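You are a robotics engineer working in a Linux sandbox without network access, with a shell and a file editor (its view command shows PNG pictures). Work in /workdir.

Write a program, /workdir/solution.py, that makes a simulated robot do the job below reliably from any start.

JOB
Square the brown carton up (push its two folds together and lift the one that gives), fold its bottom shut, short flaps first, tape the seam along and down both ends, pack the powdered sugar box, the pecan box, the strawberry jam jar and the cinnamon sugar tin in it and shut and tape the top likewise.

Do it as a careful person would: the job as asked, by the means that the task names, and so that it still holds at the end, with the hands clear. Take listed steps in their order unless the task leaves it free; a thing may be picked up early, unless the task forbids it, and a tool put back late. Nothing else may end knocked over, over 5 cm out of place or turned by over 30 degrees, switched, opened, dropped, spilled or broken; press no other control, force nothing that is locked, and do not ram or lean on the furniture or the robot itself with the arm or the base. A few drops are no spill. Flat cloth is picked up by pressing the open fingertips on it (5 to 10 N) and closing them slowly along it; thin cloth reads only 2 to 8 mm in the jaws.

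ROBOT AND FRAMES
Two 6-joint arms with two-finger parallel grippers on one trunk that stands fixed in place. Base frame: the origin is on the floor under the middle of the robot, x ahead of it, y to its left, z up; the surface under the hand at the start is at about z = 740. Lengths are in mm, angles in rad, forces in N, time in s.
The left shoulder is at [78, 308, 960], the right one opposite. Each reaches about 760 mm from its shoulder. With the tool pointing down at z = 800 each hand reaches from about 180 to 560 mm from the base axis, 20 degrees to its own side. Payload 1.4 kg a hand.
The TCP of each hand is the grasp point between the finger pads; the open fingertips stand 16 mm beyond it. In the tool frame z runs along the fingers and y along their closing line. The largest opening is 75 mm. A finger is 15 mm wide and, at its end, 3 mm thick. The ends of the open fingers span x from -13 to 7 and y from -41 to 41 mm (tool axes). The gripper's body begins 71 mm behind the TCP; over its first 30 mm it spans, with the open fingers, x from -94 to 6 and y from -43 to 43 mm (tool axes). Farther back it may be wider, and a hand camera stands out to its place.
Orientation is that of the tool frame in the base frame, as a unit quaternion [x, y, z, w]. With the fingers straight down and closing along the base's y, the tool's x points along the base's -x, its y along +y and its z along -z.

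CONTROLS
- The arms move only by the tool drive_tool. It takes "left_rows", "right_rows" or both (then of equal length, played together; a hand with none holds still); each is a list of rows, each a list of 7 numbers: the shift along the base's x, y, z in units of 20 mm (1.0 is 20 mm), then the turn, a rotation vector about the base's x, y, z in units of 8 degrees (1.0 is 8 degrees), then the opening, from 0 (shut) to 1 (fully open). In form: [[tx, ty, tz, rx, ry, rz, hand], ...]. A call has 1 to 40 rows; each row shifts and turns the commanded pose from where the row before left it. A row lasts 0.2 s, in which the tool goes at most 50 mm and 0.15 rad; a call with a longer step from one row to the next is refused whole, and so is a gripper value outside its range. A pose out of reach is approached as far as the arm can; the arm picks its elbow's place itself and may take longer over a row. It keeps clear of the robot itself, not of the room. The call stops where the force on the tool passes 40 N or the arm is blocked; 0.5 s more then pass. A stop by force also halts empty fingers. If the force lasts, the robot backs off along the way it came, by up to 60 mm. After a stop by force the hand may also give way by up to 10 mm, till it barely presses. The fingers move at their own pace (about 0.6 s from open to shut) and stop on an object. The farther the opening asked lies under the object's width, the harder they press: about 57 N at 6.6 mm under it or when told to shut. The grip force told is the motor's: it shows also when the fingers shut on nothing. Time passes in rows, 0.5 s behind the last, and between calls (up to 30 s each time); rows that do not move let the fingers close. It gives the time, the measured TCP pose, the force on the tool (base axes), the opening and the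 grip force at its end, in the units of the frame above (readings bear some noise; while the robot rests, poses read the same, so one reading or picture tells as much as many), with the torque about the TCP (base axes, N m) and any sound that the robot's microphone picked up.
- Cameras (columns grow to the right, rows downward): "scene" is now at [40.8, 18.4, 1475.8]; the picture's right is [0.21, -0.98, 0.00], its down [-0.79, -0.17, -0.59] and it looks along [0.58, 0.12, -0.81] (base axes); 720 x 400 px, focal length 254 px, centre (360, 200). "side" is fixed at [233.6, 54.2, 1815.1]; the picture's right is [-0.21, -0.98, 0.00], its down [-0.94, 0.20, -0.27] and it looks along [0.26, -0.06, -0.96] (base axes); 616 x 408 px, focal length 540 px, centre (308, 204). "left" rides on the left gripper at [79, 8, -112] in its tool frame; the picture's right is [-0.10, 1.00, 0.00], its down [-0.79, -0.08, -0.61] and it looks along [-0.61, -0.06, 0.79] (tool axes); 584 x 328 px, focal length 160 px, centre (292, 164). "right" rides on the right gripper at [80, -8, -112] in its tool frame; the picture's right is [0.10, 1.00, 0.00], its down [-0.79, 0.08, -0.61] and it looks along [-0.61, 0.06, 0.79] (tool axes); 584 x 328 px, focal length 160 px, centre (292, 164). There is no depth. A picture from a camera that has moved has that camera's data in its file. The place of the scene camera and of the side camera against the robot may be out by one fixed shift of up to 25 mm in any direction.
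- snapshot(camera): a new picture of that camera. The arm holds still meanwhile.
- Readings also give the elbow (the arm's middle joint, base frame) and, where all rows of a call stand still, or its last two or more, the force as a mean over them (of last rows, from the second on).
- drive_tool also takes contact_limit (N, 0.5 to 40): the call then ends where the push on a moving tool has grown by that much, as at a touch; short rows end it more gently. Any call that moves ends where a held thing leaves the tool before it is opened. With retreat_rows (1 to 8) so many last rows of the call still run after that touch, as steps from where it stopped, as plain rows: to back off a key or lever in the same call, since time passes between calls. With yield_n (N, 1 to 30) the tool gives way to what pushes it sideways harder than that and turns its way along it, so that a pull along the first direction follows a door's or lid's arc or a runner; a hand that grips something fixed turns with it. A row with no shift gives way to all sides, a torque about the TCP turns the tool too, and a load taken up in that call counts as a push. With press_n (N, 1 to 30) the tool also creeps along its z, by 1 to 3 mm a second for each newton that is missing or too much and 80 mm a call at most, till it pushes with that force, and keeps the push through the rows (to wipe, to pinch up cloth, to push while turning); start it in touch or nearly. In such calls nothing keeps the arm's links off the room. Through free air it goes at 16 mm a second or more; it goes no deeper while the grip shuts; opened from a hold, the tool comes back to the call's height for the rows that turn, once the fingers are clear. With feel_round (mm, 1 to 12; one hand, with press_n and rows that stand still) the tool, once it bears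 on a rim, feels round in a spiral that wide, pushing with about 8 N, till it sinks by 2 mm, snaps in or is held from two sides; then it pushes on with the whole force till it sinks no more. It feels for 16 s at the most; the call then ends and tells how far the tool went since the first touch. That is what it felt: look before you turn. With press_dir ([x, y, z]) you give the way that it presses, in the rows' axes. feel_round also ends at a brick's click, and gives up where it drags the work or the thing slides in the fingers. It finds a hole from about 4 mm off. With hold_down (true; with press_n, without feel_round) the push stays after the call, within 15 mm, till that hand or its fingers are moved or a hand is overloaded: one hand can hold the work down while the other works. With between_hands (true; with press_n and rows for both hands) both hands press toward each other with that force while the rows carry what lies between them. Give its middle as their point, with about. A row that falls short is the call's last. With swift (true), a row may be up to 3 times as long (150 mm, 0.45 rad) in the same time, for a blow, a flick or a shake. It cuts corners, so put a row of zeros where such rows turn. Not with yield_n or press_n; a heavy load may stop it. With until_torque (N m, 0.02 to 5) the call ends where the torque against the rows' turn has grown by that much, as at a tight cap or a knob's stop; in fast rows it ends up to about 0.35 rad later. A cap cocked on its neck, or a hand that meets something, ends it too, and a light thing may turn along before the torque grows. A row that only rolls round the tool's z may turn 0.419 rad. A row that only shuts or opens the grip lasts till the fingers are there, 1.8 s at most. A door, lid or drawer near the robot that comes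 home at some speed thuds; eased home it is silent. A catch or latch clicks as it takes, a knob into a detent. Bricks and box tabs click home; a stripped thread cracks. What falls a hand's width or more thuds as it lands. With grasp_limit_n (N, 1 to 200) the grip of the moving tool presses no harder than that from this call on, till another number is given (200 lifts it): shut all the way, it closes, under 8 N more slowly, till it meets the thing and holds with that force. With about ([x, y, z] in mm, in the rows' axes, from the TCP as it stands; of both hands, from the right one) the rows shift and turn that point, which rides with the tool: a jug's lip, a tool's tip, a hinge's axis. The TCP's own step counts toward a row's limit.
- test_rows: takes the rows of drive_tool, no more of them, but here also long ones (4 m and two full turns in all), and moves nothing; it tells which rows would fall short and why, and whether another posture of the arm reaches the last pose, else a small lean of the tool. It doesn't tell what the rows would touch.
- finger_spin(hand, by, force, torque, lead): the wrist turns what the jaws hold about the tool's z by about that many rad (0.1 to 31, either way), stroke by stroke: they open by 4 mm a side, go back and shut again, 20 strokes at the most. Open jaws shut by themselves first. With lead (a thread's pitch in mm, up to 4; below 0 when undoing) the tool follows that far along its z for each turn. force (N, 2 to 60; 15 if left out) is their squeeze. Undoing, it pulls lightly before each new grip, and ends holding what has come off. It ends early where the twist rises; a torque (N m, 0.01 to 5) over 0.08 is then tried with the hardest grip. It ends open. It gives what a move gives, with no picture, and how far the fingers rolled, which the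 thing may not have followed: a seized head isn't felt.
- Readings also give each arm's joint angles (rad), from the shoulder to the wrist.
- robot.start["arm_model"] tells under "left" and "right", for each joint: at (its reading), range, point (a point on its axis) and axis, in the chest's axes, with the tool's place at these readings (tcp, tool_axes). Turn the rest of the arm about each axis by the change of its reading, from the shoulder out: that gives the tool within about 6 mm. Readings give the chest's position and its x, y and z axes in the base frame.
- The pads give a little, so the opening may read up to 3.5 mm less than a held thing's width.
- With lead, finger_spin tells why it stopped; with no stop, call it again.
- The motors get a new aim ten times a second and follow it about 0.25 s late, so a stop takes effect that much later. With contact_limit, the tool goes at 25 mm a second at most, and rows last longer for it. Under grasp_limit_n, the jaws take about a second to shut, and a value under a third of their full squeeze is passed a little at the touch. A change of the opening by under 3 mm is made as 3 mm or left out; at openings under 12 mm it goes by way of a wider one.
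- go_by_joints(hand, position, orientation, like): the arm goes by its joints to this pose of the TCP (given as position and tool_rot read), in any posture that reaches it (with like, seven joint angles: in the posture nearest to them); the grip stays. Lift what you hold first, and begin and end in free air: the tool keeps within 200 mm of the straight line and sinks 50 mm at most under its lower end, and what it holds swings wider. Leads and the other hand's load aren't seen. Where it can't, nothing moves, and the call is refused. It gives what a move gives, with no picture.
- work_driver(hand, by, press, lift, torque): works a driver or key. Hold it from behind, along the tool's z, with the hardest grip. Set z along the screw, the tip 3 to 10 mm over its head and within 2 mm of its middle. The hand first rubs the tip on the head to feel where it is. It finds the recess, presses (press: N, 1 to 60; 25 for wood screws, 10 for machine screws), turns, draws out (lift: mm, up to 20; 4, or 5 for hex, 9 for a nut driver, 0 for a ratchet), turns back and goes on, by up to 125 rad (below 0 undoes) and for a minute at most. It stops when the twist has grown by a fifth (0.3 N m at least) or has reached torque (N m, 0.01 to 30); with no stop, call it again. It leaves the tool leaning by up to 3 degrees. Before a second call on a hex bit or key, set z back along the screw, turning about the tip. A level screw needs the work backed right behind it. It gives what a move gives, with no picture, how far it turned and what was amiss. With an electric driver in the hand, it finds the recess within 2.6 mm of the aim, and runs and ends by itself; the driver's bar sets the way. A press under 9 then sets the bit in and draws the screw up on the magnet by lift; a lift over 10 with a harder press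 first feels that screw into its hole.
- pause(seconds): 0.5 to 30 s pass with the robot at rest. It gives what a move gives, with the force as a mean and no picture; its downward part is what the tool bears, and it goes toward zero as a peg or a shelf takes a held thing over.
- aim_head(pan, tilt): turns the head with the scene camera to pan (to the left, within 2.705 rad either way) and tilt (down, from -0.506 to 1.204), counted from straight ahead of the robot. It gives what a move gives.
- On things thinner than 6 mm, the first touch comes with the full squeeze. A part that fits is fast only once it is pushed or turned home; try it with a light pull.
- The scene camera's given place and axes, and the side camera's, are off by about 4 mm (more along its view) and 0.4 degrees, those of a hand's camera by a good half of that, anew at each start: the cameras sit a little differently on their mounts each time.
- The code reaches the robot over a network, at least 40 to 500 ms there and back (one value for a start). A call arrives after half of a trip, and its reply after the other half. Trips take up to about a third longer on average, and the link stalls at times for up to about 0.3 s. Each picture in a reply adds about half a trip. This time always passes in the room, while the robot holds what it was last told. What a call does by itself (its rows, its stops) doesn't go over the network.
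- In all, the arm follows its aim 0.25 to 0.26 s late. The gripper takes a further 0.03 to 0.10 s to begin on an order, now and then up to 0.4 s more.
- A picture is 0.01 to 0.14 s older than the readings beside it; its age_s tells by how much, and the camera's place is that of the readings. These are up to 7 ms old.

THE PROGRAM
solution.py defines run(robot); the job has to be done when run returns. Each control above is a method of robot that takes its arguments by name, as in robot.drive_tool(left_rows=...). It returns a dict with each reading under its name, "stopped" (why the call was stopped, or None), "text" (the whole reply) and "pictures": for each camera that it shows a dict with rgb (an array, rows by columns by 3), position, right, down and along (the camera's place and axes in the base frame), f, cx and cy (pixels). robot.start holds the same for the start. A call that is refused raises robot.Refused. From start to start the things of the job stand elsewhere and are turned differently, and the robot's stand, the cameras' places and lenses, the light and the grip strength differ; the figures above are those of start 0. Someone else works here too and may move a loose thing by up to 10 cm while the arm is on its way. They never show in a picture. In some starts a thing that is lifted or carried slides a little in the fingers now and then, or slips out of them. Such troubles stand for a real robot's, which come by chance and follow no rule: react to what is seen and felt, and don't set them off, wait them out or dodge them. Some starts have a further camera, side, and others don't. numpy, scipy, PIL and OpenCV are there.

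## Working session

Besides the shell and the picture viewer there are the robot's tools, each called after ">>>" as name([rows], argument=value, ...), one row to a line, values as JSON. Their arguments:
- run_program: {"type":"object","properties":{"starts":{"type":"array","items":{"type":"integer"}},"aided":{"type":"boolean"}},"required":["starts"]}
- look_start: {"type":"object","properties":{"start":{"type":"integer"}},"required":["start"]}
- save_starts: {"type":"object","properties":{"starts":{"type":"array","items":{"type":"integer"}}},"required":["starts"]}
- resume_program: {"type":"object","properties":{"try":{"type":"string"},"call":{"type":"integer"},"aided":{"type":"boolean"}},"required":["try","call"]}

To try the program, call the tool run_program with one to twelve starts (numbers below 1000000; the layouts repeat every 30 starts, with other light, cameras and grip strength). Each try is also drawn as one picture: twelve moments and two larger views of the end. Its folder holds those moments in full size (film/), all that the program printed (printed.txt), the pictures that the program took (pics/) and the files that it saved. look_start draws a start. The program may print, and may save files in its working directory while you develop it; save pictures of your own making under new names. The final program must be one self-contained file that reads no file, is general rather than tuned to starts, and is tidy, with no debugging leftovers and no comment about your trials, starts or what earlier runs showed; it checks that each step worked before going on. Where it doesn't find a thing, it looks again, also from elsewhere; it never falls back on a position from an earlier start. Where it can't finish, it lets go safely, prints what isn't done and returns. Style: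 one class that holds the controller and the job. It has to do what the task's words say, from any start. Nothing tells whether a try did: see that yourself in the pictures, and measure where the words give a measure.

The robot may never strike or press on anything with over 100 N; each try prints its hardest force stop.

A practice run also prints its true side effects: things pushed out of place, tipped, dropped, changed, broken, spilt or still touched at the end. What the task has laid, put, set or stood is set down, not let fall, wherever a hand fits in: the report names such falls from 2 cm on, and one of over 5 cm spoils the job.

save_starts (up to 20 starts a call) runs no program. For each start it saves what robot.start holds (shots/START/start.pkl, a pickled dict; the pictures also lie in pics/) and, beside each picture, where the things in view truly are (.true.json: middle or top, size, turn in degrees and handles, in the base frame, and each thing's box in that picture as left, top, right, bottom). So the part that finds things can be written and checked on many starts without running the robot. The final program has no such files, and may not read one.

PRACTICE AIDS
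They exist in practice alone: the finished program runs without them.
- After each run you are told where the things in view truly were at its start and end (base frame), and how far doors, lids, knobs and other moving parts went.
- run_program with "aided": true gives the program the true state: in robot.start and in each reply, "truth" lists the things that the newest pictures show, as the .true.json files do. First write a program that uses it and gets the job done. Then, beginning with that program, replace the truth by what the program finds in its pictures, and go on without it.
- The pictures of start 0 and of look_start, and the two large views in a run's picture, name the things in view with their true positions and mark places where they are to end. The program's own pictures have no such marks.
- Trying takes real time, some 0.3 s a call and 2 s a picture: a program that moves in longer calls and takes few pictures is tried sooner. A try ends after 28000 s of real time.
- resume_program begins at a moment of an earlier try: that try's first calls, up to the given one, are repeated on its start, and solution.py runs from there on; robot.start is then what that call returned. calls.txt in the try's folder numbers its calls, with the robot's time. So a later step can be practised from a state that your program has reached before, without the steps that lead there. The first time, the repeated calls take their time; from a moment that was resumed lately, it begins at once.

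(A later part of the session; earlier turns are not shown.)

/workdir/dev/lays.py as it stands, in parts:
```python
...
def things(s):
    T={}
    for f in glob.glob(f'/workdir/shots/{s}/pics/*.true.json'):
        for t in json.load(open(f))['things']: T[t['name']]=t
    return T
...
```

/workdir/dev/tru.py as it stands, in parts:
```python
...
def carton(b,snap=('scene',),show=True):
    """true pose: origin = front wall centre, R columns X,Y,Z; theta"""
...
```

```bash
mkdir -p /workdir/src && cd /workdir && cat > src/a_head.py <<'E'
"""Squares a flat carton, folds and tapes its bottom, packs four things, and shuts and tapes its top.

Lengths are in mm, angles in degrees and forces in N, all in the robot's base frame. In the
carton's own frame X runs along its length to the right, Y away from the robot and z up.
"""
import math
from itertools import product
from types import SimpleNamespace as Record

import cv2
import numpy as np
from scipy.ndimage import map_coordinates
from scipy.spatial.transform import Rotation


def vec(*parts):
    return np.array(parts, float)


def unit(v):
    return np.asarray(v, float) / np.linalg.norm(v)


def sin(angle):
    return math.sin(math.radians(angle))


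def cos(angle):
    return math.cos(math.radians(angle))


def atan2(y, x):
    return math.degrees(math.atan2(y, x))


def wrap(angle, period=360):
    return (angle + period / 2) % period - period / 2


def rot_x(a):
    return np.array([[1, 0, 0], [0, cos(a), -sin(a)], [0, sin(a), cos(a)]])


def rot_y(a):
    return np.array([[cos(a), 0, sin(a)], [0, 1, 0], [-sin(a), 0, cos(a)]])


def rot_z(a):
    return np.array([[cos(a), -sin(a), 0], [sin(a), cos(a), 0], [0, 0, 1]])


def turn_of(rot):
    """The rotation vector of a matrix, in degrees."""
    return np.degrees(Rotation.from_matrix(rot).as_rotvec())


def turned(turn):
    """The matrix of a rotation vector in degrees."""
    return Rotation.from_rotvec(np.radians(turn)).as_matrix()


def frame(z, x):
    """Axes with the given z, and x as near to the given one as can be."""
    z = unit(z)
    x = unit(x - z * (x @ z))
    return np.column_stack([x, np.cross(z, x), z])


def tool(heading, tilt, camera):
    """Fingers down, the camera toward one heading, then the tips swung by tilt toward another."""
    return rot_z(heading) @ rot_y(-tilt) @ rot_z(camera - heading) @ np.diag([1., -1, -1])


def way(point=None, rot=None, at=(0, 0, 0), grip=None, force=None):
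    """A waypoint: the tool's own point `at` comes to `point` and pushes there with `force`.

    What is left out stays as it was.
    """
    return Record(point=point, rot=rot, at=vec(*at), grip=grip, force=force)


def moved(w, shift=0, **changes):
    return Record(**{**vars(w), 'point': w.point + shift, **changes})


def block(origin, rot, low, high):
    """A solid box as (middle, axes, half sizes)."""
    low, high = vec(*low), vec(*high)
    return origin + rot @ (low + high) / 2, rot, np.abs(high - low) / 2


UP, ZERO, LEVEL = vec(0, 0, 1), vec(0, 0, 0), np.eye(3)
TABLE = 740.
HANDS = ('left', 'right')

# The arms: joint ranges, joint stiffness (N m/rad), the tool's axes at the wrist, the fingertips.
LOW, HIGH = vec(-148, -88, 2, -88, -88, -118), vec(148, 118, 168, 88, 88, 118)
STIFFNESS = vec(80, 80, 80, 10, 10, 10)
FLANGE = rot_y(90)
TIP = vec(-3, 0, 16)
OPEN = 75.

# The carton, between its creases, and the thickness of its card.
LENGTH, WIDTH, FLAP, CARD = 204., 144., 71.5, 3.8
HINGE_INVERTED, HINGE_UPRIGHT = TABLE + 178.5, TABLE + 109.


class Packer:
    """The controller of both arms, the cameras' measurements and the job."""

    def __init__(self, robot):
        self.robot = robot
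        self.reply = robot.start
        self.arm = {}
        for hand, side in zip(HANDS, (1, -1)):
            arm = self.arm[hand] = Record(
                side=side, base=vec(*self.reply['chest position']) + vec(60, 300 * side, 0),
                grip=min(OPEN, self.reply[hand + '_grip_width']), at=ZERO, bias=ZERO,
                weight=None, cargo=np.zeros((0, 3)), trim=np.zeros(6))
            self.take_over(hand)
        self.edge = None
        self.carton = None
        self.things = {}
        self.tray = None
        self.gun = None
        self.spot = None
        self.shapes = {}
        self.done = []
E
cat > src/b_ctl.py <<'E'

    # ------------------------------------------------------------------ the arms' model

    def solve(self, hand, point, rot):
        """The joint angles for a TCP pose, and how many degrees they keep from their limits."""
        wrist = point - rot @ vec(44, 0, 166.3) - self.arm[hand].base
        yaw = atan2(wrist[1], wrist[0])
        local = rot_z(-yaw) @ rot @ FLANGE.T
        swing = math.degrees(math.asin(np.clip(local[1, 0], -1, 1)))
        pitch = wrap(atan2(-local[2, 0], local[0, 0]) - 60) + 60
        rest = rot_z(-swing) @ rot_y(-pitch) @ local
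        out = math.hypot(wrist[0], wrist[1]) - 20 - 74 * cos(pitch)
        up = wrist[2] + 74 * sin(pitch)
        span, upper, fore = math.hypot(out, up), 264, 252.3
        bend = math.degrees(math.acos(np.clip(
            (span ** 2 - upper ** 2 - fore ** 2) / (2 * upper * fore), -1, 1)))
        shoulder = atan2(out, up) - atan2(fore * sin(bend), upper + fore * cos(bend))
        elbow = bend + 13.76
        q = vec(yaw, shoulder, elbow, pitch + 90 - shoulder - elbow, swing,
                atan2(rest[2, 1], rest[1, 1]))
        stretch = bend - 10 - max(0, span - upper - fore)
        return q, min((q - LOW).min(), (HIGH - q).min(), stretch / 2, 160 - elbow)

    def forward(self, hand, q):
        """The TCP pose for these joint angles, with each joint's place and axis."""
        place, rot, places, axes = self.arm[hand].base, LEVEL, [], []
        chain = ((rot_z, 2, 0, (20, 0, 0)), (rot_y, 1, 0, (0, 0, 264)),
                 (rot_y, 1, -90, (245, 0, 60)), (rot_y, 1, 0, (74, 0, 0)),
                 (rot_z, 2, 0, (0, 0, 0)), (rot_x, 0, 0, (166.3, 0, -44)))
        for angle, (about, axis, zero, link) in zip(q, chain):
            places.append(place)
            axes.append(rot[:, axis])
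            rot = rot @ about(angle + zero)
            place = place + rot @ link
        return place, rot @ FLANGE, np.array(places), np.array(axes)

    def torques(self, hand, q, force, at):
        """The joint torques (N m) that push with a force at a point of the tool."""
        point, rot, places, axes = self.forward(hand, q)
        return np.cross(axes, point + rot @ at - places) @ force / 1000

    def lag(self, hand, q, torque):
        """How far each joint trails its command for friction, and how far it sags."""
        point, rot, places, axes = self.forward(hand, q)
        middles = [*(places[1:4] + places[2:5]) / 2, point + rot @ vec(-40, 0, -115)]
        masses = (1.3, 1., .5, 1.)
        lever = np.zeros(6)
        for j in (1, 2, 3):
            arm = sum(m * (c - places[j]) for m, c in zip(masses[j - 1:], middles[j - 1:]))
            lever[j] = np.cross(arm, -UP) @ axes[j] / 1000
        friction = vec(.33, .77, .26, 1.23, 1, .89)
        friction += vec(0, .95, 1.45, 2.25, 0, 0) * np.abs(lever - torque / 9.8)
        return friction, vec(0, -.35 * lever[1], -.1, 0, 0, 0)

    # ------------------------------------------------------------------ moving

    def call(self, control, **arguments):
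        reply = getattr(self.robot, control)(**arguments)
        if 'left_position' in reply:
            self.reply = reply
        return reply

    def reading(self, hand):
        return (vec(*self.reply[hand + '_position']),
                Rotation.from_quat(self.reply[hand + '_tool_rot']).as_matrix())

    def joints(self, hand):
        q, side = np.degrees(self.reply[hand + '_joint angles']), self.arm[hand].side
        return vec(-side * q[0], q[1], q[3], q[4], side * (q[5] - 90), -side * q[6])

    def width(self, hand):
        return self.reply[hand + '_grip_width']

    def where(self, hand):
        """Where the hand's working point has got to."""
        point, rot = self.reading(hand)
        return point + rot @ self.arm[hand].at + self.arm[hand].bias

    def aim(self, hand):
        """The waypoint that the hand was last sent to."""
        arm = self.arm[hand]
        point, rot = self.forward(hand, arm.q)[:2]
        return way(point + rot @ arm.at + arm.bias, rot, arm.at, arm.grip, arm.force)

    def take_over(self, hand):
        """Goes on from where the hand is, as the robot does after a stop."""
        arm = self.arm[hand]
        arm.q, arm.command, arm.force = self.joints(hand), self.reading(hand), ZERO
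        arm.slack, arm.push, arm.trim = np.zeros(6), np.zeros(6), np.zeros(6)

    def posture(self, hand, w):
        return self.solve(hand, w.point - w.rot @ w.at - self.arm[hand].bias, w.rot)

    def leg(self, hand, start, end, shares, by_joints):
        """Joint angles along a straight leg, or along one that is straight in the joints."""
        first, last = self.posture(hand, start)[0], self.posture(hand, end)[0]
        if by_joints:
            return [first + (last - first) * u for u in shares]
        origin = start.point + start.rot @ (end.at - start.at)
        turn = turn_of(end.rot @ start.rot.T)
        return [self.posture(hand, way(origin + (end.point - origin) * u,
                                       turned(turn * u) @ start.rot, end.at))[0] for u in shares]

    def go(self, pace=25, rows=1, rest=1, by_joints=False, squeeze=None, **ways):
        """Takes each named hand through its waypoints, in step; pace is in mm a row.

        Returns whether the robot got through without a stop.
        """
        ways = {hand: w if isinstance(w, list) else [w] for hand, w in ways.items()}
        now = {hand: self.aim(hand) for hand in ways}
        plan = {hand: [] for hand in ways}
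        for k in range(max(map(len, ways.values()))):
            goal, count = {}, rows
            for hand, stops in ways.items():
                w, old = stops[min(k, len(stops) - 1)], now[hand]
                given = {key: value for key, value in vars(w).items() if value is not None}
                goal[hand] = new = Record(**{**vars(old), **given})
                if w.point is None:
                    new.at = old.at
                poses = [self.forward(hand, q)[:2] for q in
                         self.leg(hand, old, new, np.linspace(0, 1, 5), by_joints)]
                for (p0, r0), (p1, r1) in zip(poses, poses[1:]):
                    count = max(count, 4 * np.linalg.norm(p1 - p0) / pace,
                                4 * np.linalg.norm(turn_of(r1 @ r0.T)) / min(7, 2.5 + pace / 8))
                count = max(count, np.linalg.norm(new.force - old.force) / 2.5)
            count = math.ceil(count - 1e-3)
            shares = np.arange(1, count + 1) / count
            for hand, new in goal.items():
                old = now[hand]
                plan[hand] += [(q, new.grip, old.force + (new.force - old.force) * u, new.at)
                               for q, u in zip(self.leg(hand, old, new, shares, by_joints), shares)]
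            now = goal
        return self.play(plan, rest, squeeze)

    def row(self, hand, q, grip, force, at):
        """One row toward these joint angles, leading them by friction, sag and the wanted push."""
        arm = self.arm[hand]
        torque = self.torques(hand, q, force, at)
        if arm.weight:
            torque = torque + self.torques(hand, q, UP * arm.weight[0], arm.weight[1])
        push = np.degrees(torque / STIFFNESS)
        arm.slack = np.clip(arm.slack + (q - arm.q + .3 * (push - arm.push)) / .12, -1, 1)
        arm.trim = arm.trim * np.exp(-np.abs(q - arm.q) / 2)
        arm.q, arm.push, arm.grip, arm.force, arm.at = q, push, grip, force, at
        friction, sag = self.lag(hand, q, torque)
        wanted = q + arm.slack * friction + sag + arm.trim + push
        point, rot = self.forward(hand, np.clip(wanted, LOW + vec(1, 1, 16, .5, .5, .5), HIGH - .5))[:2]
        shift, turn = point - arm.command[0], turn_of(rot @ arm.command[1].T)
        share = min(1, 49 / (np.linalg.norm(shift) + 1e-9), 8.4 / (np.linalg.norm(turn) + 1e-9))
        arm.command = arm.command[0] + shift * share, turned(turn * share) @ arm.command[1]
        return [*map(float, shift * share / 20), *map(float, turn * share / 8), float(grip / OPEN)]

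    def play(self, plan, rest, squeeze):
        """Sends a plan in calls of 40 rows at most. A flap that slips off a finger is no stop."""
        plan = {hand: steps + steps[-1:] * rest for hand, steps in plan.items()}
        limit = {} if squeeze is None else {'grasp_limit_n': squeeze}
        total, sent, slips = len(next(iter(plan.values()))), 0, 0
        while sent < total:
            rows = {hand + '_rows': [self.row(hand, *step) for step in steps[sent:sent + 40]]
                    for hand, steps in plan.items()}
            stop = self.call('drive_tool', **rows, **limit)['stopped'] or ''
            if 'left the tool' in stop and slips < 3:
                sent += int(stop.split('row')[1].split()[0].strip(':,')) - 1
                for hand in HANDS:
                    arm = self.arm[hand]
                    arm.command = self.reading(hand)
                    steps = plan.get(hand, [(arm.q, arm.grip, arm.force, arm.at)] * total)
                    plan[hand] = steps[:sent] + steps[sent:sent + 1] * 2 + steps[sent:]
                total, slips = total + 2, slips + 1
            elif stop or 'out of reach' in self.reply['text']:
                for hand in HANDS if stop else plan:
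                    self.take_over(hand)
                return False
            else:
                sent += 40
        return True

    def settle(self, *hands):
        """Trims the command of hands in free air till they read what was asked."""
        for _ in range(3):
            plan = {}
            for hand in hands:
                arm = self.arm[hand]
                error = np.clip(arm.q, LOW + 1, HIGH - 1) - self.joints(hand)
                miss = np.linalg.norm(self.where(hand) - self.aim(hand).point)
                if miss > 2 or np.abs(error).max() > .7:
                    large, ahead = np.abs(error) > .15, error * arm.slack > .9 * np.abs(error)
                    arm.trim = np.where(large, np.where(ahead, arm.trim + error, 0), arm.trim)
                    arm.slack = np.where(large, np.sign(error), arm.slack)
                    plan[hand] = [(arm.q, arm.grip, arm.force, arm.at)]
            if not plan:
                return
            self.play(plan, 2, None)

    def step(self, hand, shift, pace=15, **changes):
        return self.go(pace, **{hand: moved(self.aim(hand), shift, **changes)})

    # ------------------------------------------------------------------ keeping clear

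    def shape(self, hand, grip):
        """The hand as boxes and as points on them, in the tool's axes."""
        half = round(grip / 6) * 3
        if (hand, half) not in self.shapes:
            rail, lens = 65 - half * .58, 8 * self.arm[hand].side
            parts = [((-94, -rail, -101), (6, rail, -71)), ((-80, -36, -215), (-8, 36, -101)),
                     ((-8, lens - 6, -150), (70, lens + 6, -118)),
                     ((64, lens - 17, -132), (98, lens + 17, -100))]
            points = []
            for low, high in parts:
                ticks = [np.linspace(a, b, math.ceil((b - a) / 18) + 1) for a, b in zip(low, high)]
                grid = np.array(list(product(*ticks)))
                points += list(grid[((grid == low) | (grid == high)).sum(1) >= 2])
            for side, back in product((1, -1), (0, 10, 20, 32, 45, 59, 73, 87)):
                wide, thick = 13 + .93 * max(0, back - 5), half + 3 + .2 * back
                points += [(x, side * thick, 16 - back) for x in np.linspace(-wide, 7, 3)]
                if back in (20, 45, 87):
                    parts.append(((-wide, side * half, 16 - back), (7, side * thick, 16 - back * .4)))
            self.shapes[hand, half] = parts, np.array(points)
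        return self.shapes[hand, half]

    def hand_blocks(self, hand, w=None):
        """A hand and its forearm as an obstacle, where it is or at a waypoint."""
        w = w or self.aim(hand)
        point = w.point - w.rot @ w.at
        blocks = [block(point, w.rot, *part) for part in self.shape(hand, w.grip or 0)[0]]
        places = self.forward(hand, self.posture(hand, w)[0])[2]
        for a, b in (places[2:4], places[3:5]):
            blocks.append(block(a, frame(b - a, vec(.01, .02, 1)), (-42, -42, -20),
                                (42, 42, np.linalg.norm(b - a) + 20)))
        cargo = self.arm[hand].cargo
        return blocks + ([block(point, w.rot, cargo.min(0), cargo.max(0))] if len(cargo) else [])

    def room(self, carton=True, but=None):
        """What stands about, as boxes: table, leaflet, trunk, tray, things, tape gun and carton."""
        blocks = [block(ZERO, LEVEL, (self.edge, -900, 600), (1200, 900, TABLE)),
                  block(ZERO, LEVEL, (self.edge + 370, -600, TABLE), (1200, 200, 1050)),
                  block(ZERO, LEVEL, (-200, -160, 600), (60, 160, 1400))]
        for thing in (self.tray, *self.things.values()):
            if thing is not None and thing is not but and not thing.held:
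                blocks.append(block(thing.foot, rot_z(thing.yaw), thing.size * vec(-.5, -.5, 0),
                                    thing.size * vec(.5, .5, 1)))
        if self.gun is not None and self.gun is not but and not self.gun.held:
            blocks += [block(self.gun.foot, rot_z(self.gun.yaw), *part) for part in GUN_PARTS]
        return blocks + (self.carton_blocks() if carton else [])

    @staticmethod
    def gaps(points, blocks):
        """Each point's distance from the nearest box, below 0 inside."""
        middles, axes, halves = map(np.array, zip(*blocks))
        out = np.abs((points[None] - middles[:, None]) @ axes) - halves[:, None]
        return (np.linalg.norm(np.maximum(out, 0), axis=2) + np.minimum(out.max(2), 0)).min(0)

    def clearance(self, hand, q, grip, blocks, bare=0):
        """The least gap between arm and boxes, leaving out so many mm of the fingertips."""
        point, rot, places, _ = self.forward(hand, q)
        points = self.shape(hand, grip)[1]
        points = points[points[:, 2] <= 16 - bare]
        if not bare:
            points = np.vstack([points, self.arm[hand].cargo])
        links = np.vstack([np.linspace(places[2], places[3], 7), places[4]])
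        gaps = self.gaps(np.vstack([point + self.arm[hand].bias + points @ rot.T, links]), blocks)
        return min(gaps[:-8].min(), gaps[-8:].min() - 42)

    def rate(self, hand, ways, blocks=None, bare=25, floor=-1e9):
        """How well a hand can take these waypoints: the least of its reach and its clearance."""
        postures = [self.posture(hand, w) for w in ways]
        worth = min(1.5 * margin for _, margin in postures)
        for w, (q, _) in zip(ways, postures if blocks else ()):
            if worth > floor:
                worth = min(worth, self.clearance(hand, q, w.grip or 0, blocks, bare))
        return worth

    def choose(self, hand, options, blocks=None, bare=25, enough=20):
        """The first option (name, waypoints) that rates well enough, else the best, with its rate."""
        best = (-1e9, None, None)
        for name, ways in options:
            worth = self.rate(hand, ways, blocks, bare, best[0])
            if worth > best[0]:
                best = (worth, name, ways)
                if worth >= enough:
                    break
        return best

    def travel(self, hand, goal, pace=40):
        """Goes to a waypoint in free air, round whatever is in the way."""
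        other = HANDS[hand == 'left']
        blocks = self.room() + self.hand_blocks(other)
        start = self.aim(hand)
        goal = moved(goal, force=ZERO, grip=start.grip if goal.grip is None else goal.grip)
        first, last = self.posture(hand, start)[0], self.posture(hand, goal)[0]
        ends = [self.clearance(hand, q, goal.grip, blocks) for q in (first, last)]

        def raised(q, by):
            """The arm drawn up and in at its shoulder and elbow."""
            return q + vec(0, -by, -.2 * by, .2 * by, 0, 0)

        middle, best = (first + last) / 2, (-1e9, None)
        routes = [[]] + [[raised(middle, by)] for by in (8, 16, 26)]
        for by in (6, 14, 24):
            routes += [[raised(first, by)], [raised(last, by)], [raised(first, by), raised(last, by)],
                       [raised(first, by), raised(middle, by + 10), raised(last, by)]]
        for route in routes:
            stops = [first, *route, last]
            path = np.vstack([np.linspace(a, b, 2 + int(np.abs(b - a).max() / 6))
                              for a, b in zip(stops, stops[1:])])
            points = np.array([self.forward(hand, q)[0] for q in path])
            worth = 0
            for q, point in zip(path, points):
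                wanted = min(30, *(gap + .25 * np.linalg.norm(point - end) - 1
                                   for gap, end in zip(ends, points[[0, -1]])))
                worth = min(worth, self.clearance(hand, q, goal.grip, blocks) - wanted)
                if worth < best[0]:
                    break
            if worth > best[0]:
                best = (worth, route)
            if worth >= 0:
                break
        vias = [way(p + self.arm[hand].bias, r, grip=goal.grip, force=ZERO)
                for p, r, _, _ in (self.forward(hand, q) for q in best[1])]
        return self.go(pace, by_joints=True, **{hand: vias + [goal]})

    def park(self, hand):
        """Takes a hand aside, out of the scene camera's view of the work."""
        side = self.arm[hand].side
        self.travel(hand, way(vec(330, 440 * side, 970), tool(20 * side, 20, 180 + 20 * side)))
E
python3 - <<'E'
import pickle
s=pickle.load(open('/workdir/shots/0/start.pkl','rb')); print([k for k in s if k not in('text',)]); print(s['pictures']['scene'].keys())
E
grep -h "left the tool\|out of reach" runs/*/printed.txt | sed 's/.*stopped/stopped/' | cut -c1-220 | sort | uniq -c | sort -rn | head -8
```

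```text
['stopped', 't', 'left_position', 'left_tool_rot', 'left_ft_force', 'left_torque', 'left_grip_width', 'left_grip_force', 'left_joint angles', 'left_elbow', 'right_position', 'right_tool_rot', 'right_ft_force', 'right_torque', 'right_grip_width', 'right_grip_force', 'right_joint angles', 'right_elbow', 'chest position', 'chest axes', 'head pan, tilt', 'pictures', 'arm_model']
dict_keys(['position', 'right', 'down', 'along', 'f', 'cx', 'cy', 'age_s', 'rgb'])
      1 stopped in row 6 (right hand): the held thing left the tool; the commanded pose is now the measured one
      1 stopped in row 3 (right hand): the held thing left the tool; the commanded pose is now the measured one
      1    >> right hand out of reach, approached as far as the arm can: row 5 (row 5: the arm would meet the robot's body; short by 6.0 mm and 0.0 rad)
      1    >> right hand out of reach, approached as far as the arm can: row 27 (row 27: joint 6 at its end (1 is at the shoulder); short by 4.0 mm and 0.105 rad)
      1    >> right hand out of reach, approached as far as the arm can: row 1 (row 1: the arm would meet the robot's body; short by 12.0 mm and 0.07 rad)
      1    >> left hand out of reach, approached as far as the arm can: row 6 (row 6: the arm would meet the robot's body; short by 11.0 mm and 0.017 rad)
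```

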